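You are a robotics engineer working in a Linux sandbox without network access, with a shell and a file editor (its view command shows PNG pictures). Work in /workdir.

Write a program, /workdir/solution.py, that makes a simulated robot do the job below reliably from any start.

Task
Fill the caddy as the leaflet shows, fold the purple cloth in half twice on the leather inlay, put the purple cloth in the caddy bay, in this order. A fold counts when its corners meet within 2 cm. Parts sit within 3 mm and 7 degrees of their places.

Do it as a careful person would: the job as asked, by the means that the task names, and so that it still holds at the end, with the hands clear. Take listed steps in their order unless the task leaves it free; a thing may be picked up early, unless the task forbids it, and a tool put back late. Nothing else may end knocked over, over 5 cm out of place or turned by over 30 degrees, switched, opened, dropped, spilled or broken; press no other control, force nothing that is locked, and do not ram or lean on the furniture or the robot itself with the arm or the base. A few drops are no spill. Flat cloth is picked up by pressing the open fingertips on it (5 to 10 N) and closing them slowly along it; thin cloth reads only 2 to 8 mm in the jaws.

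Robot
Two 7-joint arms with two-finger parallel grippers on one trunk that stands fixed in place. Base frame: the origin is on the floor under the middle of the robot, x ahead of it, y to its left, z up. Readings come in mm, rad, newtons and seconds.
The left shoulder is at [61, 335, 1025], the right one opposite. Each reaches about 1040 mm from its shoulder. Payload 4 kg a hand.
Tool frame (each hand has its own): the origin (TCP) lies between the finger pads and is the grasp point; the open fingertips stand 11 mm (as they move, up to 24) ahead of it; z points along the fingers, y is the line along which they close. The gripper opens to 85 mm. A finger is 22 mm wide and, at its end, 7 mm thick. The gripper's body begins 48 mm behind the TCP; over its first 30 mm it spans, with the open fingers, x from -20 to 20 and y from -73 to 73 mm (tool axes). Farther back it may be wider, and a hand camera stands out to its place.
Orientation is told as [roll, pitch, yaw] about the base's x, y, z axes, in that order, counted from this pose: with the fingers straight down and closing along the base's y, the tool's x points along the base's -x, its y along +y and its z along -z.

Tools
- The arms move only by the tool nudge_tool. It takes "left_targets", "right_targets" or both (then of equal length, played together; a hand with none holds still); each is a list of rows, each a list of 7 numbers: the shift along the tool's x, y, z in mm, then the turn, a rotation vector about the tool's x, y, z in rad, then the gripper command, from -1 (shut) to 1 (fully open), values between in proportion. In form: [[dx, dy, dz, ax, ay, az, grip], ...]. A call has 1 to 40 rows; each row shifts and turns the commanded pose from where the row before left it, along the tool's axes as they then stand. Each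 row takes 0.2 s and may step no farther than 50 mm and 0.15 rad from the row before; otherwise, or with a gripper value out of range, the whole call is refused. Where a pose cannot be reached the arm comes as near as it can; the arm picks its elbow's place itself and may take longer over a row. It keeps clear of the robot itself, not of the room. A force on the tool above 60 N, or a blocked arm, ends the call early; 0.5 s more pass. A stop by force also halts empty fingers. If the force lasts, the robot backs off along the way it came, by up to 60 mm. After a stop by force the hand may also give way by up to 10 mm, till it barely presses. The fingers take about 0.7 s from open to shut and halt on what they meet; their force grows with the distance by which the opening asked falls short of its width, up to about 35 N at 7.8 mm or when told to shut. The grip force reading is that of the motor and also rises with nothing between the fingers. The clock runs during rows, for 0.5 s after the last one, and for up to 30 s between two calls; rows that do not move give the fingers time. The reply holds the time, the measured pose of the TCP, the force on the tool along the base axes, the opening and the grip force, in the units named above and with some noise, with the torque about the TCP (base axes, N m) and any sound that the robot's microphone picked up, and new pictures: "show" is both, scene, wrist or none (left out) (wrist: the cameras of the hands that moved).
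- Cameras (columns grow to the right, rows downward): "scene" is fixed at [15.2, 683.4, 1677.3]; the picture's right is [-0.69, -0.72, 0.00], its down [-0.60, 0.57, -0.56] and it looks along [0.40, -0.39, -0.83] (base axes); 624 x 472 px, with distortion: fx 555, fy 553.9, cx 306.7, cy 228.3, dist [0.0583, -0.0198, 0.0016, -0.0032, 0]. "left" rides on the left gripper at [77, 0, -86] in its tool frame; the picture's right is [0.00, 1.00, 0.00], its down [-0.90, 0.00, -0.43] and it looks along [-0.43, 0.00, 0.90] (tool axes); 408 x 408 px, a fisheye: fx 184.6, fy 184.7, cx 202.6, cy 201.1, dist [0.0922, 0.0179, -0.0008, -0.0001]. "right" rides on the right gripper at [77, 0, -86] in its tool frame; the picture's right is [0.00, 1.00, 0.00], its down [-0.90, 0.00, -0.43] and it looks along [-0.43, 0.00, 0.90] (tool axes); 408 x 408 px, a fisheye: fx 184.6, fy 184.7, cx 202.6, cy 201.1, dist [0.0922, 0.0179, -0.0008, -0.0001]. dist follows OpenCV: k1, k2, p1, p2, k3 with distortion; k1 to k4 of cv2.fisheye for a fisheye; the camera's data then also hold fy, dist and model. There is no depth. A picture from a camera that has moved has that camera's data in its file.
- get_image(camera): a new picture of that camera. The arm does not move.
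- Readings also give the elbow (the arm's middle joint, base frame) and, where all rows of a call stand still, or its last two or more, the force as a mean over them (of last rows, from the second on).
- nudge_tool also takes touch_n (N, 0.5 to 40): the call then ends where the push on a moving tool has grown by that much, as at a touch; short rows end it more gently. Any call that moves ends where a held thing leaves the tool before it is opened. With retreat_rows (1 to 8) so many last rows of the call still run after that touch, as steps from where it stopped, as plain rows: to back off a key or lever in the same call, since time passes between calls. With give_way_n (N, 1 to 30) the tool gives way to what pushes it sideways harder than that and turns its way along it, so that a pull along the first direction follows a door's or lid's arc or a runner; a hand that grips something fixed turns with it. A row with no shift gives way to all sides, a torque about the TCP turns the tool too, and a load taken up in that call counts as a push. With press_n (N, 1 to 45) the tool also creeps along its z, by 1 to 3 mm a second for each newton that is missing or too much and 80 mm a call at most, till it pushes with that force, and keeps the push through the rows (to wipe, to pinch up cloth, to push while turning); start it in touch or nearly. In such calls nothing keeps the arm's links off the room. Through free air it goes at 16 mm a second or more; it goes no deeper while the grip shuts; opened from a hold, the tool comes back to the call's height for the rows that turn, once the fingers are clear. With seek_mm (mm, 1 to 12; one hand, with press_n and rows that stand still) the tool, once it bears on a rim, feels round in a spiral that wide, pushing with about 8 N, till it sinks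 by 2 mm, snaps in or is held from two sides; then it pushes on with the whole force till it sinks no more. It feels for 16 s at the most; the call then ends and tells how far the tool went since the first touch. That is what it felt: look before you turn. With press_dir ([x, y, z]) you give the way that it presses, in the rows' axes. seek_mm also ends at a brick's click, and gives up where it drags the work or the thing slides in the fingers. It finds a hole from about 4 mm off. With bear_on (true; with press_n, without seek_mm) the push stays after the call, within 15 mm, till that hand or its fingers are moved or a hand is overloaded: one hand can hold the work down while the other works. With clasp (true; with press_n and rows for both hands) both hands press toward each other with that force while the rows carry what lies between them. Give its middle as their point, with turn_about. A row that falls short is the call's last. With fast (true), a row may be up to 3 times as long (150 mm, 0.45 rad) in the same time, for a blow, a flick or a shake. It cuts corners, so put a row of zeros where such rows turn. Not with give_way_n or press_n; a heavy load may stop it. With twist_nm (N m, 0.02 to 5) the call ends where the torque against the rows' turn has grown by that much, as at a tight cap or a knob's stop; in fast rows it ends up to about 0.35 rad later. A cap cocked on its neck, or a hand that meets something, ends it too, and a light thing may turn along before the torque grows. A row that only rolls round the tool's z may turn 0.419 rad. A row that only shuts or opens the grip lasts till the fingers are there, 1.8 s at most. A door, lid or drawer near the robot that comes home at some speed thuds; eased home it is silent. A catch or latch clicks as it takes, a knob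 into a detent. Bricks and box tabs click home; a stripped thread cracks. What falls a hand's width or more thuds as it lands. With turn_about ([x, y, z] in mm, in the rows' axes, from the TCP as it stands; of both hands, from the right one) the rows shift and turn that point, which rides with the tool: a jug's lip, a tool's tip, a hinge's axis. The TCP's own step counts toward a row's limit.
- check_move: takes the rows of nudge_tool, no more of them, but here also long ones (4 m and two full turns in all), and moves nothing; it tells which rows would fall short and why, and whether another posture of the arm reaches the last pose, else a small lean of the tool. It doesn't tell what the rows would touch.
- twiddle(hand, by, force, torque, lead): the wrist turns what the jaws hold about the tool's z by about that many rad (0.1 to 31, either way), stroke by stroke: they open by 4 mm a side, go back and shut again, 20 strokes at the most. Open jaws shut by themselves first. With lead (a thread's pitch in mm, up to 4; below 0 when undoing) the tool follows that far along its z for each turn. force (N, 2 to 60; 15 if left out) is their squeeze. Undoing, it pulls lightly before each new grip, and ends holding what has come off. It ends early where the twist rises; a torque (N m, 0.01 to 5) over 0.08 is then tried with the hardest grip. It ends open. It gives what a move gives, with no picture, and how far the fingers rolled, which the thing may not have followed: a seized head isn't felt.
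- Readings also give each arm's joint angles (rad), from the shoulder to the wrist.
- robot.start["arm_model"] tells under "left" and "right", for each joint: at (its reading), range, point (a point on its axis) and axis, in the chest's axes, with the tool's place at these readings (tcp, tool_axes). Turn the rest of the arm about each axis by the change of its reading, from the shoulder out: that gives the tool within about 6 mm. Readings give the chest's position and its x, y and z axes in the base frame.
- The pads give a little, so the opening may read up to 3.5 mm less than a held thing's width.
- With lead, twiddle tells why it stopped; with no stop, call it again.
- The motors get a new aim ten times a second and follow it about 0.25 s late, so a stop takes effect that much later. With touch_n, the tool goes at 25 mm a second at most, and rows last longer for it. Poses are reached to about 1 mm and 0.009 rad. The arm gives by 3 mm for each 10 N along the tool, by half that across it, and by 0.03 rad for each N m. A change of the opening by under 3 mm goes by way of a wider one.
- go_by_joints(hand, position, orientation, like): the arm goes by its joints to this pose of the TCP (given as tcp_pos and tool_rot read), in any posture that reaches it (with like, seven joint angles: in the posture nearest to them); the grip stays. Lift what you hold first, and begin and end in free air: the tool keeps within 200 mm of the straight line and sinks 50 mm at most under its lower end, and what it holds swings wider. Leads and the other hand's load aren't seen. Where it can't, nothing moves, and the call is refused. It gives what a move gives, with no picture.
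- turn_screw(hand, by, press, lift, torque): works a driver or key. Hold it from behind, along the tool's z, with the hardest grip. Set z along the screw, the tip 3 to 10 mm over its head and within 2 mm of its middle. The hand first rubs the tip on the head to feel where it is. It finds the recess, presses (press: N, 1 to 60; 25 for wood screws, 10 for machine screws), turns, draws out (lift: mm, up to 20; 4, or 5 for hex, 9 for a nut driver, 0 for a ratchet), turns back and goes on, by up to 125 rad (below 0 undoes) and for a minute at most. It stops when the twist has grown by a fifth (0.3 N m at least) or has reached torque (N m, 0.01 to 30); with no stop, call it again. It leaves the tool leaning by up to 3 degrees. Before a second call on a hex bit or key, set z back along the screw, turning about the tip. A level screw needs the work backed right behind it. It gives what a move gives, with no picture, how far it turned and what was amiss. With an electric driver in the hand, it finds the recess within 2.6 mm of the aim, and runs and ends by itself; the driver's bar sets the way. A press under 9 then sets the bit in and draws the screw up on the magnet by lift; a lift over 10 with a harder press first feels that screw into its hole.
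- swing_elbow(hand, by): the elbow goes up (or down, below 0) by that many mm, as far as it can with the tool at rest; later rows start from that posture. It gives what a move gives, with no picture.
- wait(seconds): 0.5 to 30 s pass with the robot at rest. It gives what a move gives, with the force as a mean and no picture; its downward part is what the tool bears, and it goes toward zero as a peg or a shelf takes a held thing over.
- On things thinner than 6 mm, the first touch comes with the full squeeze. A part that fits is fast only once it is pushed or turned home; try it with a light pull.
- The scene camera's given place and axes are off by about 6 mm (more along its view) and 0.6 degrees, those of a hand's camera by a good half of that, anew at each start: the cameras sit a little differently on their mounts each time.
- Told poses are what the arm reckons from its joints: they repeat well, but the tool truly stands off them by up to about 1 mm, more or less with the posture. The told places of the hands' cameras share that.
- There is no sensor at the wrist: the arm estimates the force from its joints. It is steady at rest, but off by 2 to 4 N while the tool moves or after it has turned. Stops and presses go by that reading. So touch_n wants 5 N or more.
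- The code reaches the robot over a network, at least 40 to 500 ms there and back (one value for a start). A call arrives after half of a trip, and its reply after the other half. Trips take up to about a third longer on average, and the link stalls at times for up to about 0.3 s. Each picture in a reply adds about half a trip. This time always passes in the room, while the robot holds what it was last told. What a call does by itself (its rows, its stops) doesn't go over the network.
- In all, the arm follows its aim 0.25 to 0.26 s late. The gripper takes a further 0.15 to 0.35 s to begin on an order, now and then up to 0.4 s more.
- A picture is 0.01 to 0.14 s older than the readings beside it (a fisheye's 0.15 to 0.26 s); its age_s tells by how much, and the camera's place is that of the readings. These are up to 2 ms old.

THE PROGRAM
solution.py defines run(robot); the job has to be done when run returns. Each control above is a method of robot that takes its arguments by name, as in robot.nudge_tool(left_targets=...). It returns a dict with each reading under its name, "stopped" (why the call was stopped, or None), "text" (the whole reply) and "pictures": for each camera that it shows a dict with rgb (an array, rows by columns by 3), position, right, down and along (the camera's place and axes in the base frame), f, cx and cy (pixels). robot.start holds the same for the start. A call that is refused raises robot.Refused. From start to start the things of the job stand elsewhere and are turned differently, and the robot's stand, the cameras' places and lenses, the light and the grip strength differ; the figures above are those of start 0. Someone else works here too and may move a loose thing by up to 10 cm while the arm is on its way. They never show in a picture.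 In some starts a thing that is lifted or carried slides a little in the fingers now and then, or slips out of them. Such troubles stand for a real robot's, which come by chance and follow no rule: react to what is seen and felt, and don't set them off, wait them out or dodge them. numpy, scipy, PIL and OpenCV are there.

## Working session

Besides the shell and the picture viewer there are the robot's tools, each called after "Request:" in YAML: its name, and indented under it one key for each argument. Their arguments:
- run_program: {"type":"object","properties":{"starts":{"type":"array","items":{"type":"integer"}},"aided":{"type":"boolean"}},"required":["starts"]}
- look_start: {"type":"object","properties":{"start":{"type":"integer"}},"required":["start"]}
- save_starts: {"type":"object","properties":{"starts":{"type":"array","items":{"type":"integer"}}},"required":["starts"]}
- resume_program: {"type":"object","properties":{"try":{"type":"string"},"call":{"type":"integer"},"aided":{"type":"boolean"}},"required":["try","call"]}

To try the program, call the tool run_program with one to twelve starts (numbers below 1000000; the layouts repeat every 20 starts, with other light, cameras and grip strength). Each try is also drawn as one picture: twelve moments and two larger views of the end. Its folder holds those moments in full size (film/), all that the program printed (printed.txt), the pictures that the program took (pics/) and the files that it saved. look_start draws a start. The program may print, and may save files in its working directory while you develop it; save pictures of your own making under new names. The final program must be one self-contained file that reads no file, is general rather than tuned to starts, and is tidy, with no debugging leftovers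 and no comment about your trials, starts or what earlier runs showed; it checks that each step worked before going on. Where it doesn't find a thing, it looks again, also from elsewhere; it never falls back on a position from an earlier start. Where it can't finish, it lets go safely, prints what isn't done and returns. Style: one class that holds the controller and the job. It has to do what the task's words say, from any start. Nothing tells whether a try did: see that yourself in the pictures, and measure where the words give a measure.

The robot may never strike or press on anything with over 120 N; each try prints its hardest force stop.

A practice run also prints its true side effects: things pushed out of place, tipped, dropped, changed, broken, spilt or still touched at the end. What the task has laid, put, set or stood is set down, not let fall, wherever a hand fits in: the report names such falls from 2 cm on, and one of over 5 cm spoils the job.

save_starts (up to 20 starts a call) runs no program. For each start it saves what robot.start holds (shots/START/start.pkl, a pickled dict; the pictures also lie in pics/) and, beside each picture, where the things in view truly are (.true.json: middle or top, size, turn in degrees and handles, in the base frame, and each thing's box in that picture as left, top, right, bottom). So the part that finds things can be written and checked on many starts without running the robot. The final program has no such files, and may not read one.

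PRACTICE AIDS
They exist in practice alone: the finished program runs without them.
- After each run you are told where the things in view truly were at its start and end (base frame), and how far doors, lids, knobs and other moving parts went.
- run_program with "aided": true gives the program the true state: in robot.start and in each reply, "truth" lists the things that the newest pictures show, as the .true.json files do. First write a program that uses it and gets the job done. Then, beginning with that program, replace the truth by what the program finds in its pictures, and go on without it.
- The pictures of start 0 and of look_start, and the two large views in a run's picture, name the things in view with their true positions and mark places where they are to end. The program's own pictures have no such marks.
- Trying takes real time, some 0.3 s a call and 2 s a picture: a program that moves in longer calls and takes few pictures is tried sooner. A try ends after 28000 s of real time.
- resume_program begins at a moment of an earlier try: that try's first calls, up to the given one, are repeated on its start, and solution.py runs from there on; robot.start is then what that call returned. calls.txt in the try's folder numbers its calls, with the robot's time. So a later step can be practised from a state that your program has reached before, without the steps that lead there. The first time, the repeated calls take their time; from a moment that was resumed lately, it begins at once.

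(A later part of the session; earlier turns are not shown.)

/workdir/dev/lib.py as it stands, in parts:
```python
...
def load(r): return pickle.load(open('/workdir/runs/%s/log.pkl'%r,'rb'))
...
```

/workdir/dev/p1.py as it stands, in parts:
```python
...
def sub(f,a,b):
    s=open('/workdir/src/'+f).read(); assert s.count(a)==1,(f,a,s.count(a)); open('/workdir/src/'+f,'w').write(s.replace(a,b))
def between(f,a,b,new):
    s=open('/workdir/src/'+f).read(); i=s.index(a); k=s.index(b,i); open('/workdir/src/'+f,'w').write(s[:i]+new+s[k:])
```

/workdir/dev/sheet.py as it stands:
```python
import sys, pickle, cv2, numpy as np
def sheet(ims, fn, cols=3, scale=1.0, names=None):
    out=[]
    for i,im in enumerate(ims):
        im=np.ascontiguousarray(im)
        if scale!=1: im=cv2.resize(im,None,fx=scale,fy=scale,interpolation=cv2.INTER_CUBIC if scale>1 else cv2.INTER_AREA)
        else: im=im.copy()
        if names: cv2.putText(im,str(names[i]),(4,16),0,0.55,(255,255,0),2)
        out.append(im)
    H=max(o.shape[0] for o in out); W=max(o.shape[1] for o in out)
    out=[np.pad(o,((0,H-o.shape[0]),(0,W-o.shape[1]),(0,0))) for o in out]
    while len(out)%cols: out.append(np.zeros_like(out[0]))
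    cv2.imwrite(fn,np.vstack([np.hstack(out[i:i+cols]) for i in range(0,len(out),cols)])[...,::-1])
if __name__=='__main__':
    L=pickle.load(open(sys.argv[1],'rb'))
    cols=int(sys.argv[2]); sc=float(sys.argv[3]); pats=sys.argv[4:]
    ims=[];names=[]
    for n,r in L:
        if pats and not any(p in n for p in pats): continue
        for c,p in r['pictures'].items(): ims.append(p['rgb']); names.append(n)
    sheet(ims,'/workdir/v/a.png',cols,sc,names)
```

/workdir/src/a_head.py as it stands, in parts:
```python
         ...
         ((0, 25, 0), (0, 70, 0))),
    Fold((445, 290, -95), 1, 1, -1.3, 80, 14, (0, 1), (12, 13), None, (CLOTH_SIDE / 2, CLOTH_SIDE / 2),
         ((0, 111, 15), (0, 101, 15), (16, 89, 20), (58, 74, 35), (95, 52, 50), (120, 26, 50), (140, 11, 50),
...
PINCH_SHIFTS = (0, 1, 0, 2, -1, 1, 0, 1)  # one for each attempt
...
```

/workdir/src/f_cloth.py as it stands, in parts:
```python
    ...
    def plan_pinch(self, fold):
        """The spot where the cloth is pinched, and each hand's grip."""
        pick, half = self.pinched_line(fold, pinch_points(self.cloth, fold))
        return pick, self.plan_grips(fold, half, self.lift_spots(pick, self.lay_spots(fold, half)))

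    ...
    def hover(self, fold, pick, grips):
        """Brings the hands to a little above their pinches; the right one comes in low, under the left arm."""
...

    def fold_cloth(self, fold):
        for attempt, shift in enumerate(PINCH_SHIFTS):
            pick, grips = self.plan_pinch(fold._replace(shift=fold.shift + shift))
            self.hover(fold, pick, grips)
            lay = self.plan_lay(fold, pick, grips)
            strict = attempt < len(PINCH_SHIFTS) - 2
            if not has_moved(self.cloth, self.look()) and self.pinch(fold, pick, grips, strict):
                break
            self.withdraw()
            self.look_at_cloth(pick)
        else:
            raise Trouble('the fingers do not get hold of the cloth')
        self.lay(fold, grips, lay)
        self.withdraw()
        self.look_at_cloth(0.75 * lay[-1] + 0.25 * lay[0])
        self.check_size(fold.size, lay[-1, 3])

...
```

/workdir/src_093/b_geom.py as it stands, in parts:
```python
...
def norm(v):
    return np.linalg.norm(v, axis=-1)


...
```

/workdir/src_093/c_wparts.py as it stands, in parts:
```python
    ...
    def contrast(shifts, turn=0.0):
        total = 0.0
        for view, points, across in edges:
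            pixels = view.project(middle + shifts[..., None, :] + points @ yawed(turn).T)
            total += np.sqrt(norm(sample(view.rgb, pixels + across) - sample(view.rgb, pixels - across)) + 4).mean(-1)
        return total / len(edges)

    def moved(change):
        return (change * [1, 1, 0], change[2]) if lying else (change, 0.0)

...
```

```bash
cd /workdir && cat dev/pick.py; R=$(ls -d runs/096*621); echo $R; grep -nE "cloth|lay|pk|flaps|top" $R/notes.txt | cut -c1-200; python - <<'P'
import pickle,glob
R=glob.glob('/workdir/runs/096*621')[0]
L=pickle.load(open(R+'/log.pkl','rb'))
print([(t,r['n']) for t,r in L if r['n']>190 and r['n']<290])
P
```

```text
# pick.py cols scale run:n,n,... -> v/a.png
import sys,pickle
sys.path.insert(0,'/workdir/dev')
from sheet import sheet
ims=[];names=[]
for a in sys.argv[3:]:
    run,ns=a.split(':'); ns=[int(x) for x in ns.split(',')]
    for t,r in pickle.load(open('/workdir/runs/%s/log.pkl'%run,'rb')):
        if r['n'] in ns:
            for c,p in r['pictures'].items(): ims.append(p['rgb']); names.append('%s %d %s'%(run[-3:],r['n'],c[0]))
sheet(ims,'/workdir/v/a.png',int(sys.argv[1]),float(sys.argv[2]),names)
runs/096_start621
27:cloth 206 size [257 255] flat [418. 231.]
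28:    top 2 1.0
29:  lay 212 [340. 200.   0.] lean [10, 10] half 117
30:  pk pinched 220 w 2.1 2.1 along [-104  -93  123  104] across [238 -12  -4 245] d 227 tz 2.5 3.0
31:    flaps [[99, 106], [91, 121]] False
33:cloth 237 size [257 255] flat [377.2 231. ]
34:    top 4 1.0
35:  lay 243 [340. 200.   0.] lean [10, 10] half 117
36:  pk pinched 251 w 2.1 1.6 along [-104  -83  110  107] across [240  -9 -12 238] d 229 tz 2.2 2.2
37:    flaps [[98, 106], [81, 109]] False
39:cloth 267 size [255 256] flat [422.2 231.5]
40:    top 6 1.0
41:  lay 273 [340. 200.   0.] lean [10, 10] half 115
42:  pk pinched 281 w 2.1 2.1 along [-108  -99  101  106] across [242  -8 -21 227] d 225 tz 2.5 2.2
43:    flaps [[104, 104], [97, 101]] False
50:cloth 298 size [256 253] flat [378.8 228.5]
51:    top 6 1.0
52:  lay 304 [340. 200.   0.] lean [10, 10] half 115
53:  pk pinched 312 w 2.1 2.1 along [-111  -90  100  108] across [233 -15 -22 227] d 225 tz 2.5 2.7
54:    flaps [[106, 106], [88, 100]] False
56:cloth 328 size [255 255] flat [423.2 231.8]
57:    top 7 1.0
58:  lay 334 [340. 200.   0.] lean [10, 10] half 114
59:   STOP 341 709.9 nudge_tool stopped in row 15 (left hand): the held thing left the tool; the commanded pose is now the measured one [405.2, 346.7, 766.5]
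60:  pk pinched 343 w 2.3 1.6 along [-106 -100  102  108] across [240 -11 -23 227] d 222 tz 2.2 2.0
61:    flaps [[101, 108], [96, 102]] False
68:cloth 359 size [256 253] flat [392.2 228.2]
69:    top 6 1.0
70:  lay 365 [340. 200.   0.] lean [10, 10] half 114
71:  pk pinched 373 w 2.1 1.6 along [-108  -92  100  108] across [236 -14 -23 227] d 224 tz 2.4 2.4
72:    flaps [[105, 105], [90, 100]] False
74:cloth 389 size [255 253] flat [437.5 234.2]
75:    top 6 1.0
76:  lay 395 [340. 200.   0.] lean [10, 10] half 114
77:  pk pinched 402 w 2.1 2.1 along [-107  -91  102  108] across [235 -14 -22 228] d 223 tz 2.2 2.3
81:cloth 416 size [132 251] strip top-bottom L [12  1 -1] R [-19   2  -1] len 248 at [408. 197.]
82:    top 19 0.52
83:  lay 422 [445. 290. -95.] lean [10, 10] half 50
84:   STOP 428 901.8 nudge_tool stopped in row 9 (left hand): the held thing left the tool; the commanded pose is now the measured one [512.8, 196.9, 759.6]
85:  pk pinched 430 w 3.2 11.5 along [-88 105  91 -86] across [ -2  10 -13   3] d 97 tz 2.4 3.0
89:cloth 444 size [138 138] SPREAD 43 (c3 c0 c1 c2) along [ -2  16   8 -22] across [  3 -15   9   3] z [2 1 1 1]
90:    top 32 0.26
94:cloth 451 size [136 134] SPREAD 43 (c3 c0 c1 c2) along [ -2  16   8 -22] across [  3 -15   9   3] z [2 1 1 1]
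95:    top 32 0.26
96:   STOP 458 980.6 nudge_tool stopped in row 9 (left hand): the held thing left the tool; the commanded pose is now the measured one [449.5, 160.2, 758.7]
97:   STOP 459 983.7 nudge_tool stopped in row 9 (left hand): the held thing left the tool; the commanded pose is now the measured one [451.3, 159.1, 759.7]
104:cloth 473 size [134 135] SPREAD 35 (c3 c0 c1 c2) along [  2   9  10 -22] across [ -3 -12  12   3] z [6 8 6 6]
105:    top 38 0.25
[('move/insert/stow', 193), ('move/check_caddy/fill_caddy/work', 202), ('move/look_at_cloth', 204), ('move/look_at_cloth', 206), ('move/fold_cloth/<lambda>/work', 213), ('move/cloth_ends/pinch/fold_cloth/<lambda', 218), ('move/pk/_rub/pinch', 220), ('move/cloth_ends/pinch/fold_cloth/<lambda', 221), ('move/look_at_cloth', 235), ('move/look_at_cloth', 237), ('move/fold_cloth/<lambda>/work', 244), ('move/cloth_ends/pinch/fold_cloth/<lambda', 249), ('move/pk/_rub/pinch', 251), ('move/cloth_ends/pinch/fold_cloth/<lambda', 252), ('move/look_at_cloth', 265), ('move/look_at_cloth', 267), ('move/fold_cloth/<lambda>/work', 274), ('move/cloth_ends/pinch/fold_cloth/<lambda', 279), ('move/pk/_rub/pinch', 281), ('move/cloth_ends/pinch/fold_cloth/<lambda', 282)]
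```

```bash
cd /workdir && python dev/pick.py 4 0.9 096_start621:206,218,220,237,251,267,281,298
```

```text
(no output)
```

View /workdir/v/a.png

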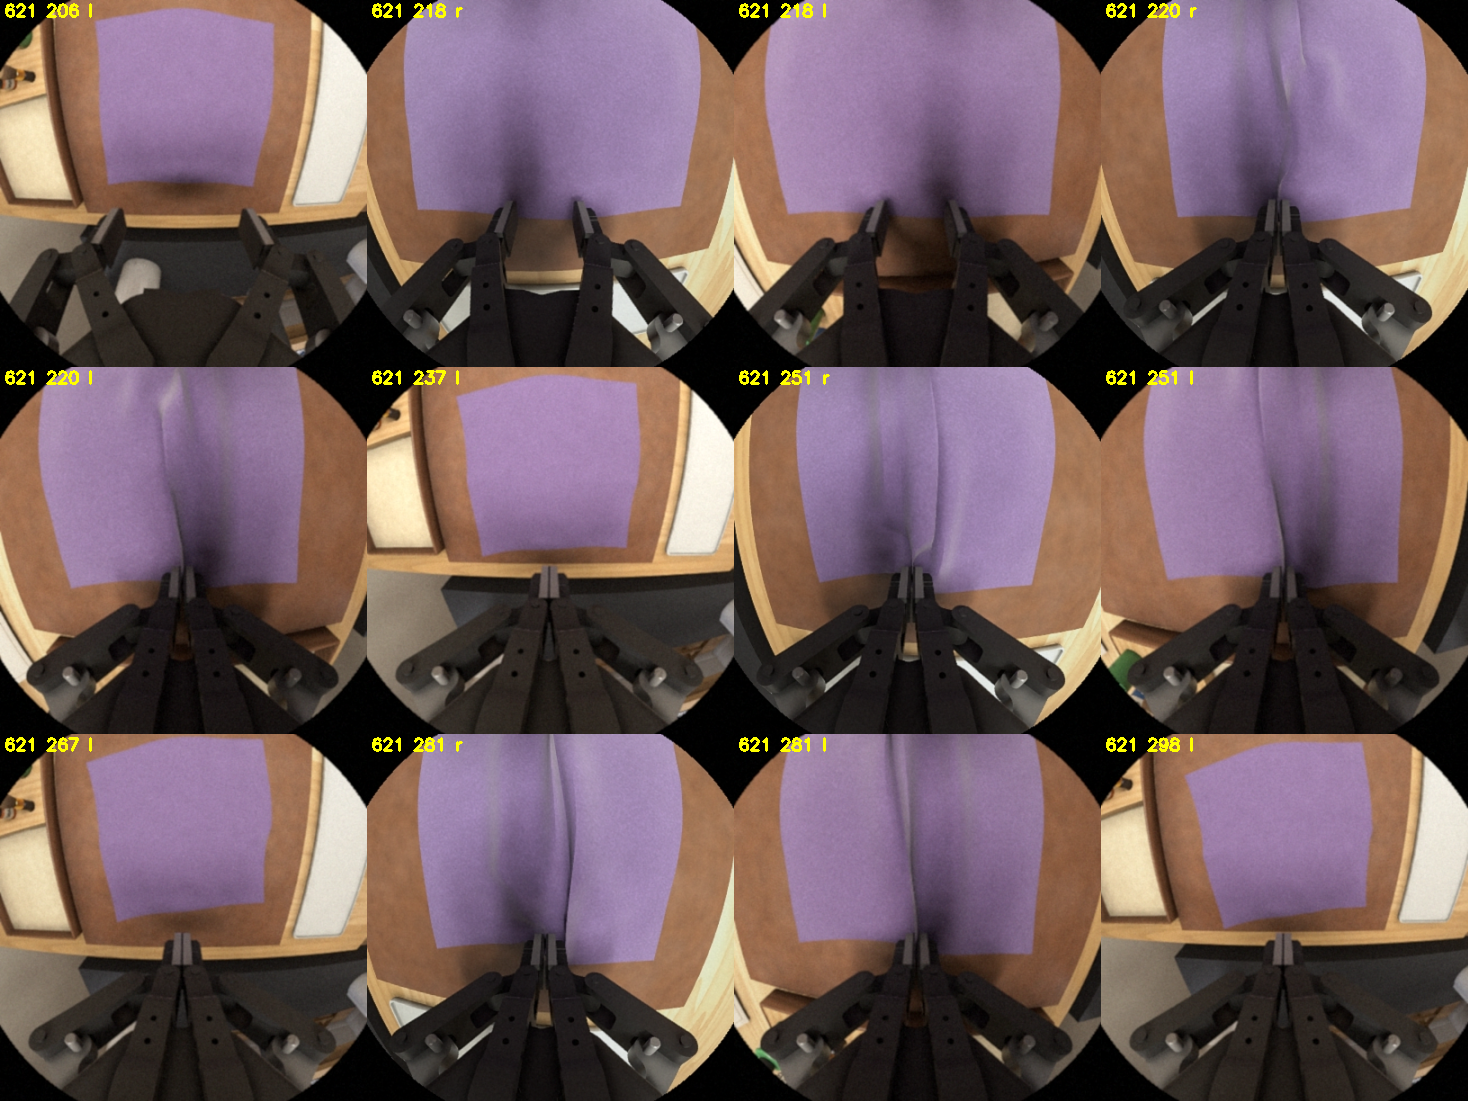

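```bash
cd /workdir && ls -lt dev/*.py | awk '{print $6,$7,$8,$9,$5}' | head -45 | column -c 200; grep -nE "45|diag" dev/t[2-4][0-9].py dev/m[12][0-9].py dev/m3*.py | cut -c1-220 | head -40
```

```text
dev/t22.py:12:    print(run,'wood',tone(level_grid(I+[0,-430,0],[100,60],10).reshape(-1,3)),'tray',tone(level_grid(I+[0,-275,4],[140,45],10).reshape(-1,3)),'inlay',tone(placed(st['inlay'],frame_points([340,340]))),'cloth
dev/t22.py:20:            k+=1; u=v.project(b+[0,0,35]); h=45; x0,y0=np.clip(u-h,0,408-2*h).astype(int)
dev/t26.py:16:        B=(o.border-m)@ax; P=np.c_[B[:,0]*3+(40 if kind==0 else 950),450-B[:,1]*3].astype(np.int32)
dev/t26.py:18:        for c in (C-m)@ax: cv2.circle(img,(int(c[0]*3+(40 if kind==0 else 950)),int(450-c[1]*3)),3,cols[k],-1)
dev/t26.py:20:for y in (75,450,825): cv2.line(img,(0,y),(1500,y),(180,180,180),1)
dev/t29.py:9:            out.append((cnt(c),min(cnt(Outline(c.corners+d,c.border+d,0)) for d in 20*toward(np.arange(0,360,45)))))
dev/m13.py:21:        to(p+[0,0,45],80,rest=2); to(p+[0,0,5],80,step=15,rest=1); RUB0(j,{h:0},9)
dev/m14.py:12:    j.travel(h,P(inner-W/2,45,W)); show(j,'over',m)
dev/m15.py:12:        j.travel(h,P(s0,45,W)); j.move({h:[P(s0,2,W,roll)]},step=15,rest=1); j.settle({h:P(s0,2,W,roll)[:6]}); z=j.aim[h][2]
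dev/m15.py:20:        j.move({h:[P(A-25,15,0,-30),P(A-35,4,0,-45)]},step=10); j.set_jaws([h],30); j.leave({h:P(A-70,30,0,-45)[:6]},step=10); j.leave({h:P(A-70,70,0,0)[:6]}); j.look()
dev/m16.py:13:        j.travel(h,P(s0,45,W)); j.move({h:[P(s0,3,W,roll)]},step=15,rest=1); z=j.aim[h][2]
dev/m16.py:15:        o=np.array([470,245,TABLE_Z,-95.]); L=125-A
dev/m16.py:17:        j.move({h:[P(s*L/100,z*L/110,0,r*end_roll,o) for s,z,r in ((0,122,.3),(20,108,.4),(60,90,.7),(95,63,1),(120,32,1),(135,13,1),(145,5,1))]},step=15); show('laid',o)
dev/m16.py:19:        j.leave({h:P(1.45*L+40*sl,28,0,end_roll,o)[:6]},step=10); j.leave({h:P(1.45*L+55*sl,70,0,end_roll/2,o)[:6]},step=12)
dev/m16.py:20:        j.look_at_cloth(placed(o,[1.45*L-30,0,0]))
dev/m17.py:24:    G={'left':Grip(half-0.5,1,LEAN_L),'right':Grip(0.5-half,1,max(LEAN_R,10))}; lay[:-1,2]-=(W-50)/2*(lay[:-1,2]-745)/110
dev/m24.py:3:    if j.cloth.area>45000: j.fold_cloth(FOLDS[0])
dev/m26.py:4:    self.move(self.grip_paths(grips, [pick+[0,0,12,0,0],pick+[0,0,45,0,0]]), step=15); hp(self,'up45')
dev/m31.py:3:    forced,comb,diag,ahead=variant(); left=[forced]; old=is_one_ridge
dev/m31.py:8:    LANDING=((-diag+diag/3,-58,125),(-diag+diag/3,-58,85),(-diag+diag/3,-54,62),(diag/3,4,18),(diag/3,0,11))
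dev/m32.py:9:        except Trouble: j.recover(); j.look([450,0,1060,0,25,0])bash: column: command not found
```

```bash
cd /workdir && cat dev/m32.py; for s in 221 301 386 606; do echo == $s; grep -vE "^      |^scan|^survey|^[a-z ]{6} [0-9]+ t[0-9]|lay |top|joints" runs/095_start$s/notes.txt | cut -c1-150 | head -40; done
```

```text
def main(j):
    rng=np.random.default_rng(int(abs(j.robot.start['pictures']['scene']['position'][0])*1000))
    j.survey()
    for _ in range(4):
        j.seen={p:Sighting(tfoot(p.name),UP,1.0,0.0) for p in j.waiting}
        try:
            for p in [p for p in j.waiting if tfoot(p.name)[1]-T['purple cloth']['centre'][1]>-205]: j.stow(p)
            break
        except Trouble: j.recover(); j.look([450,0,1060,0,25,0])
    j.look_at_cloth(); O=j.cloth; C0=tcorners()
    pick,G=j.plan_pinch(FOLDS[0]); j.hover(FOLDS[0],pick,G)
    n=12; pickv=lambda v: rng.permutation(np.resize(v,n))
    F,S,W,I,SH=pickv([6,9,12]),pickv([3.4,6,11]),pickv([32,44]),pickv([8,13]),pickv([-5.5,-3,-0.5])
    for f,s,w,ins,sh in zip(F,S,W,I,SH):
        j.move({'left':[j.aim['left']]},show='wrist'); C=tcorners(); top=T['purple cloth']['top_z']-740
        a,b=C0-C0.mean(0),C-C.mean(0); R=yawed(np.degrees(np.arctan2(np.cross(a,b)[:,2].sum(),(a*b).sum())))
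        mv=lambda P:(P-C0.mean(0))@R.T+C.mean(0)*[1,1,0]+[0,0,C0.mean(0)[2]]
        j.cloth=Outline(mv(O.corners),mv(O.border))
        fold=FOLDS[0]._replace(opening=float(w),insets=(ins,ins+1),shift=sh)
        pick,G=j.plan_pinch(fold)
        goals={h:j.grip_poses(h,g,pick,w)[0] for h,g in G.items()}
        j.move({h:[np.r_[raised(g,25),w],g] for h,g in goals.items()},step=20,rest=1); j.settle(goals)
        k=max(1,int(w/s)); rows=np.arange(-5,k+1)
        ok=j.move({h:[np.r_[j.aim[h],np.interp(r,(0,k),(w,0))] for r in rows] for h in HANDS},rest=3,press_n=float(f))
        fz=[j.reply[h+'_contact_force'][2] for h in HANDS]
        j.move({'left':[j.aim['left']]},show='wrist'); C=tcorners(); t=ftips(j); D=(C-t['right'])@yawed(azimuth(t['left']-t['right'])-90)
        say('DATA',f,s,w,ins,sh,int(ok),top,j.width('left'),j.width('right'),*D[:,0].round(1),*fz,*[round(t[h][2]-740,1) for h in HANDS],T['purple cloth']['top_z']-740)
        RUB0(j,dict.fromkeys(HANDS,w+10),4); j.lift_hands(HANDS,35); j.draw_flat(fold,pick,G['left'].across-15)
== 221
   find_holes 21 [412.6 522.7 767.5   0.4]
cloth 64 size [256 254] flat [417.8 231. ]
DATA 9 6.0 44 13 -0.5 1 2.0 1.6 2.0 -97.4 -102.6 108.3 102.5 9.0 8.3 2.7 2.3 16.0
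DATA 6 11.0 44 13 -3.0 1 9.0 2.0 2.4 -87.1 -99.2 112.0 101.0 6.7 5.1 2.5 3.0 23.0
DATA 6 11.0 44 13 -3.0 1 6.0 2.4 2.0 -89.7 -96.4 111.4 102.1 6.1 5.6 3.1 3.0 16.0
DATA 6 3.4 32 8 -0.5 1 5.0 2.0 2.0 -108.6 -106.7 111.4 104.5 6.8 4.9 2.9 2.4 15.0
DATA 12 11.0 32 8 -5.5 1 7.0 1.6 0.0 -99.0 -98.5 113.4 113.9 12.2 11.4 2.5 2.8 21.0
DATA 12 11.0 44 13 -5.5 1 5.0 2.0 2.4 -64.8 -88.9 110.4 108.7 10.5 11.2 3.0 2.6 24.0
DATA 9 6.0 32 8 -0.5 1 5.0 2.0 2.0 -111.9 -107.1 111.3 103.9 8.6 9.4 2.5 2.6 14.0
DATA 9 3.4 32 8 -5.5 1 7.0 1.6 0.0 -102.9 -103.7 116.9 117.0 9.7 8.7 2.4 2.3 14.0
DATA 9 3.4 44 13 -0.5 1 6.0 2.0 2.0 -97.3 -103.6 111.1 100.1 11.1 8.8 2.5 2.9 18.0
DATA 6 3.4 32 13 -3.0 1 5.0 0.0 1.6 -99.1 -104.3 101.2 116.8 6.5 8.9 2.8 7.1 15.0
DATA 12 6.0 44 8 -3.0 1 8.0 1.6 2.0 -103.3 -89.9 108.3 112.4 13.4 11.1 2.1 2.7 17.0
DATA 12 6.0 32 8 -5.5 1 6.0 2.0 0.0 -105.7 -104.6 113.3 105.2 11.7 11.5 2.4 2.5 14.0
end 222 527.1 elbow 262.0 52
== 301
   find_holes 21 [414.2 522.5 767.5   0.4]
cloth 65 size [256 253] flat [417.8 231. ]
DATA 9 3.4 44 13 -5.5 1 2.0 2.0 3.6 -111.0 -94.3 122.3 103.7 9.7 9.9 2.4 2.8 17.0
DATA 12 11.0 32 8 -5.5 1 5.0 2.0 2.0 -106.1 -101.2 121.8 96.9 11.5 11.7 2.3 2.0 18.0
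DATA 6 11.0 44 13 -3.0 1 6.0 2.0 2.0 -69.8 -94.2 100.8 98.1 7.3 6.4 2.7 2.5 24.0
   STOP 108 254.4 nudge_tool .202, 0.478, 0.483]
right_elbow: [269.9, -116.9, 1320.9]
chest position [299.4, 317.4, 766.2]
DATA 12 3.4 32 13 -3.0 1 6.0 2.4 2.0 -105.9 -105.3 85.6 105.9 12.3 12.3 1.7 2.3 24.0
DATA 9 11.0 44 8 -5.5 1 6.0 4.0 3.2 -100.2 -93.8 107.8 108.7 9.5 9.7 2.3 2.3 15.0
DATA 9 6.0 32 8 -0.5 1 6.0 2.0 6.8 -112.0 -107.8 113.2 104.3 8.1 9.7 2.2 2.4 15.0
DATA 6 11.0 32 8 -0.5 1 5.0 5.2 0.0 -113.0 -130.3 112.3 101.4 5.7 6.8 2.7 2.2 12.0
DATA 6 6.0 44 13 -3.0 1 6.0 2.0 6.4 -109.4 -94.6 113.9 102.2 5.4 6.6 2.4 2.7 22.0
DATA 9 3.4 32 13 -3.0 1 7.0 2.0 2.0 -107.8 -88.1 104.0 106.2 8.8 9.9 2.8 2.7 15.0
DATA 12 6.0 44 8 -0.5 1 6.0 2.0 2.0 -102.9 -91.5 106.0 105.2 13.2 12.0 2.2 2.6 24.0
DATA 12 3.4 44 13 -0.5 1 7.0 2.0 3.2 -109.3 -84.0 110.4 102.4 10.8 13.2 2.5 2.2 17.0
DATA 6 6.0 32 8 -5.5 1 7.0 2.0 0.0 -107.7 -107.5 123.8 100.6 4.8 6.1 2.2 2.2 15.0
end 226 563.4 elbow 274.1 215
== 386
   find_holes 20 [462.5 572.5 767.5   0.2]
cloth 45 size [258 256] flat [468.5 254.2]
   MOVED 49 121.2 dusting brush [469.0, 27.0, 780.0] [507.0, 39.0, 753.0] 104.0 107.0 tilt 88 tcp [481.0, 394.2, 869.6]
DATA 9 3.4 44 8 -5.5 1 2.0 2.1 2.1 -107.2 -106.3 111.7 104.8 8.2 8.9 2.6 2.9 16.0
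DATA 9 11.0 32 8 -3.0 1 4.0 2.1 0.0 -108.5 -120.7 113.1 103.3 8.3 8.7 2.4 2.7 16.0
DATA 6 6.0 44 13 -3.0 1 6.0 2.1 5.7 -111.3 -102.2 113.9 103.7 5.3 6.5 2.7 2.9 16.0
DATA 12 11.0 44 13 -5.5 1 4.0 2.3 3.1 -111.6 -103.1 113.0 103.6 11.9 12.0 2.9 2.3 17.0
DATA 9 3.4 32 8 -3.0 0 5.0 2.1 0.0 -108.5 -104.2 120.0 103.7 1.9 1.1 2.5 3.1 16.0
DATA 12 3.4 44 13 -3.0 1 4.0 3.1 2.3 -103.1 -105.1 109.9 102.8 12.7 11.4 3.0 2.8 17.0
DATA 12 3.4 32 8 -0.5 0 7.0 2.1 3.1 -111.5 -108.1 111.1 101.6 2.7 0.6 2.5 3.2 16.0
DATA 6 6.0 44 13 -5.5 1 9.0 5.7 7.1 -104.5 -97.7 115.4 108.5 5.8 6.1 2.9 2.9 16.0
DATA 6 11.0 32 8 -0.5 1 6.0 2.1 2.1 -112.3 -108.3 110.6 105.7 6.0 6.9 1.8 2.4 18.0
DATA 12 11.0 32 8 -0.5 1 8.0 2.1 2.3 -112.3 -108.0 111.8 100.4 11.7 12.0 2.1 2.4 14.0
DATA 9 6.0 32 13 -0.5 1 6.0 2.1 2.1 -112.6 -106.2 109.8 102.2 8.4 9.3 2.6 2.4 16.0
DATA 6 6.0 44 13 -5.5 1 8.0 2.1 6.1 -106.8 -100.8 114.6 102.3 6.6 5.2 2.6 3.1 16.0
end 205 551.9 elbow 251.89999999999998 34
== 606
   find_holes 21 [470.6 573.  767.5  -0.1]
cloth 45 size [257 254] flat [468.5 254.2]
DATA 6 11.0 32 8 -0.5 1 2.0 2.3 2.0 -112.8 -107.4 111.5 104.2 7.0 5.9 3.0 2.6 16.0
DATA 12 11.0 44 13 -0.5 1 4.0 2.7 3.9 -110.0 -103.8 109.8 102.9 11.9 12.1 2.0 2.3 16.0
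DATA 9 3.4 44 13 -5.5 1 4.0 2.0 2.7 -110.8 -104.1 111.7 104.0 8.9 9.5 2.6 2.6 16.0
DATA 6 6.0 44 8 -3.0 1 4.0 2.0 2.0 -107.5 -107.0 108.9 104.5 8.0 6.2 2.7 2.7 16.0
DATA 6 6.0 32 13 -5.5 1 4.0 2.0 8.2 -109.4 -103.4 104.9 105.8 5.8 6.1 2.6 2.7 15.0
DATA 6 3.4 44 8 -0.5 0 5.0 2.0 2.0 -108.5 -109.4 107.7 104.8 1.2 2.2 2.9 2.4 16.0
DATA 9 3.4 44 8 -5.5 1 5.0 5.1 2.3 -104.1 -105.4 110.4 108.7 9.7 8.7 2.7 2.1 16.0
DATA 12 11.0 32 8 -3.0 1 5.0 2.0 0.0 -107.6 -97.8 111.5 105.8 12.2 12.0 2.5 2.4 15.0
DATA 9 3.4 32 13 -5.5 1 5.0 2.0 2.0 -109.7 -86.5 102.5 106.3 9.4 9.5 2.6 2.3 15.0
DATA 12 6.0 32 8 -3.0 1 7.0 2.0 6.2 -109.4 -103.0 115.7 102.3 11.2 12.2 2.5 2.9 15.0
DATA 9 6.0 32 13 -0.5 1 6.0 2.0 1.6 -111.3 -105.8 105.7 104.3 8.5 9.1 2.4 2.8 14.0
DATA 12 11.0 44 13 -3.0 1 5.0 3.9 6.2 -112.3 -94.9 110.5 102.2 14.3 11.2 2.8 3.2 19.0
end 200 468.2 elbow 263.1 33
```

```bash
cd /workdir && python - <<'P'
import glob,json,numpy as np
for s in range(20):
    f=glob.glob('shots/%d/**/*scene*.true.json'%s,recursive=True)
    if not f: continue
    d=json.load(open(f[0]))
    d=d if isinstance(d,list) else d.get('things',d)
    for t in d:
        if isinstance(t,dict) and 'cloth' in t['name']:
            C=np.array(t['own_corners']); 
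            print(s,t['centre'][:2],round(np.degrees(np.arctan2(*(C[3]+C[2]-C[0]-C[1])[[1,0]])),1),np.round([np.linalg.norm(C[i]-C[i-1]) for i in range(4)]))
P
awk 'length>120{print FILENAME": "FNR": "$0}' src/*.py
```

```text
0 [504.0, 230.0] -2.6 [251. 250. 252. 249.]
1 [422.0, 228.0] -1.6 [252. 249. 253. 249.]
2 [503.0, 75.0] -2.0 [252. 249. 253. 249.]
3 [521.0, 229.0] -1.6 [252. 249. 253. 249.]
4 [546.0, 206.0] 15.9 [252. 249. 252. 249.]
5 [580.0, 127.0] 1.5 [252. 249. 252. 248.]
6 [472.0, 251.0] -5.5 [252. 249. 252. 249.]
7 [583.0, 235.0] 9.6 [253. 249. 253. 249.]
8 [422.0, 228.0] -1.6 [252. 249. 253. 249.]
9 [394.0, 142.0] -5.1 [252. 250. 252. 249.]
10 [580.0, 118.0] 11.2 [253. 249. 253. 249.]
11 [494.0, 92.0] -4.2 [252. 250. 253. 248.]
12 [434.0, 97.0] -5.5 [252. 249. 252. 249.]
13 [572.0, 129.0] -1.6 [252. 249. 253. 249.]
14 [583.0, 237.0] 9.6 [252. 249. 252. 249.]
15 [571.0, 279.0] -1.6 [253. 249. 253. 249.]
16 [465.0, 148.0] -6.1 [252. 249. 252. 249.]
17 [622.0, 128.0] 8.5 [252. 249. 252. 249.]
18 [566.0, 131.0] 17.5 [253. 250. 253. 250.]
19 [427.0, 141.0] 17.4 [252. 250. 252. 248.]
src/c_wparts.py: 88:     best = minimize(lambda change: (0.002 if lying else 0.015) * change[2] ** 2 - contrast(*moved(change)), first, method='Nelder-Mead',
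src/d_ctl.py: 108:         return strain + strain ** 2 + 2.5 * np.maximum(0, 1 - clearance / room) + 10 * (strain > 1) + 10 * (clearance < 1)
```

```bash
cd /workdir && for f in $(grep -lE "VARIANT.*\b32\b" runs/*/notes.txt); do echo "$f $(grep -m1 VARIANT $f)"; grep -E "pk pinched|strip|TROUBLE" $f | head -5 | cut -c1-140; done; python - <<'P'
import glob,numpy as np
rows=[]
for f in glob.glob('runs/095*/notes.txt'):
    for l in open(f):
        if l.startswith('DATA'): rows.append([int(f.split('start')[1][:3])]+[float(x) for x in l.split()[1:]])
R=np.array(rows)
for w in (32,44):
  for ins in (8,13):
    for sh in (-0.5,-3,-5.5):
        m=(R[:,3]==w)&(R[:,4]==ins)&(R[:,5]==sh); D=R[m][:,10:14]; W=R[m][:,8:10]
        good=(abs(abs(D)-107.5)<7).all(1)&(W>0.7).all(1)&(W<5.5).all(1)
        print(w,ins,sh,m.sum(),good.sum(),'empty',(W<0.7).any(1).sum(),'thick',(W>5.5).any(1).sum(),np.median(D,0))
P
```

```text
32 8 -0.5 14 9 empty 1 thick 1 [-112.3  -107.25  111.2   104.25]
32 8 -3 10 1 empty 6 thick 1 [-109.2  -102.85  114.1   103.8 ]
32 8 -5.5 11 0 empty 10 thick 0 [-104.  -103.7  117.3  113.9]
32 13 -0.5 7 5 empty 0 thick 1 [-111.3 -105.8  109.5  103.5]
32 13 -3 11 7 empty 1 thick 0 [-110.7 -104.3  103.5  106.1]
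32 13 -5.5 7 1 empty 0 thick 2 [-111.6  -99.6  104.9  104.6]
44 8 -0.5 9 7 empty 0 thick 1 [-106.8 -106.8  106.4  104.8]
44 8 -3 7 4 empty 0 thick 0 [-107.  -106.7  108.3  105.1]
44 8 -5.5 9 5 empty 0 thick 0 [-106.8 -102.4  111.3  106.1]
44 13 -0.5 10 3 empty 0 thick 0 [-109.65 -101.5   109.5   102.45]
44 13 -3 12 5 empty 0 thick 3 [-109.55 -100.7   110.2   102.4 ]
44 13 -5.5 13 3 empty 0 thick 3 [-109.7  -97.1  111.2  104.1]
```

```bash
cd /workdir && cp -r src src_096 && grep -n "fold.opening\|fold.shift\|PINCH_SHIFTS" src/*.py | cut -c1-140; sed -n 80,92p src/c_wparts.py; sed -n 98,110p src/d_ctl.py; cat dev/p1.py
```

```text
src/a_head.py:87:PINCH_SHIFTS = (0, 1, 0, 2, -1, 1, 0, 1)  # one for each attempt
src/c_xcloth.py:39:    middle = (front + back) / 2 + fold.shift * axes[:, 0]
src/f_cloth.py:103:        left, right = (np.r_[near[hand][0], fold.opening] for hand in HANDS)
src/f_cloth.py:126:        goals = {hand: self.grip_poses(hand, grip, pick, fold.opening)[0] for hand, grip in grips.items()}
src/f_cloth.py:137:            self.rub(dict.fromkeys(HANDS, min(fold.opening + 10, FULL_OPENING)), 4)
src/f_cloth.py:173:        for attempt, shift in enumerate(PINCH_SHIFTS):
src/f_cloth.py:174:            pick, grips = self.plan_pinch(fold._replace(shift=fold.shift + shift))
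src/f_cloth.py:177:            strict = attempt < len(PINCH_SHIFTS) - 2

    def moved(change):
        return (change * [1, 1, 0], change[2]) if lying else (change, 0.0)

    if not edges:
        return Sighting(foot, axis, 0.0, 0.0)
    shifts = level_grid(np.zeros(3), span, 1.5).reshape(-1, 3)
    first = shifts[((contrast(shifts) - 2) * np.sqrt(likeness(views, part, foot + shifts, axis))).argmax()]
    best = minimize(lambda change: (0.002 if lying else 0.015) * change[2] ** 2 - contrast(*moved(change)), first, method='Nelder-Mead',
                    options=dict(initial_simplex=np.vstack([first, first + np.diag([0.8, 0.8, 2])]), xatol=0.05))
    shift, turn = moved(best.x)
    axis = yawed(turn) @ axis
    foot = middle + shift - axis * part.height / 2
            self.move({hand: [goal] for hand, goal in goals.items()}, rest=1)

    def set_jaws(self, hands, opening, rest=3, **options):
        return self.move({hand: [np.r_[self.aim[hand], opening]] for hand in hands}, rest=rest, **options)

    def awkwardness(self, hand, poses, opening, obstacles, room=20.0):
        """For each pose, a cost of the arm's strain and of a tight fit; 10 and more means that it won't do."""
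        strain = np.maximum(arm_strain(self.shoulder[hand], poses),
                            1 + (wrist_of(poses)[:, 1] - self.inlay[1] - SIDE_ROOM) / 60)
        clearance = hand_clearance(poses, opening, obstacles)
        return strain + strain ** 2 + 2.5 * np.maximum(0, 1 - clearance / room) + 10 * (strain > 1) + 10 * (clearance < 1)

    def lift_elbow(self, hand):
import re
def sub(f,a,b):
    s=open('/workdir/src/'+f).read(); assert s.count(a)==1,(f,a,s.count(a)); open('/workdir/src/'+f,'w').write(s.replace(a,b))
def between(f,a,b,new):
    s=open('/workdir/src/'+f).read(); i=s.index(a); k=s.index(b,i); open('/workdir/src/'+f,'w').write(s[:i]+new+s[k:])
```

```bash
cd /workdir && python - <<'P'
exec(open('/workdir/dev/p1.py').read())
sub('c_wparts.py',"""    best = minimize(lambda change: (0.002 if lying else 0.015) * change[2] ** 2 - contrast(*moved(change)), first, method='Nelder-Mead',
""","""    stiffness = 0.002 if lying else 0.015
    best = minimize(lambda change: stiffness * change[2] ** 2 - contrast(*moved(change)), first, method='Nelder-Mead',
""")
sub('d_ctl.py',"""        return strain + strain ** 2 + 2.5 * np.maximum(0, 1 - clearance / room) + 10 * (strain > 1) + 10 * (clearance < 1)
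""","""        tightness = np.maximum(0, 1 - clearance / room)
        return strain + strain ** 2 + 2.5 * tightness + 10 * (strain > 1) + 10 * (clearance < 1)
""")
sub('a_head.py',"""PINCH_SHIFTS = (0, 1, 0, 2, -1, 1, 0, 1)  # one for each attempt
""","""# For each attempt at a pinch: a change of the shift, and how much narrower a single layer is gathered.
ATTEMPTS = ((0, 0), (1, 0), (0, 12), (1, 12), (2, 6), (0, 12), (1, 12), (1, 6))
""")
sub('a_head.py',"1, 1, -1.3, 80","1, 1, -1.0, 80")
between('f_cloth.py',"    def fold_cloth(self, fold):","            self.hover(","""    def fold_cloth(self, usual):
        for attempt, (shift, narrower) in enumerate(ATTEMPTS):
            fold = usual._replace(shift=usual.shift + shift, opening=usual.opening - narrower * bool(usual.flaps))
            pick, grips = self.plan_pinch(fold)
""")
sub('f_cloth.py',"len(PINCH_SHIFTS)","len(ATTEMPTS)")
P
./mk.sh && python -m pyflakes solution.py; awk 'length>120' solution.py | wc -l; wc -l solution.py
```

```text
0
1341 solution.py
python3.13: No module named pyflakes
```

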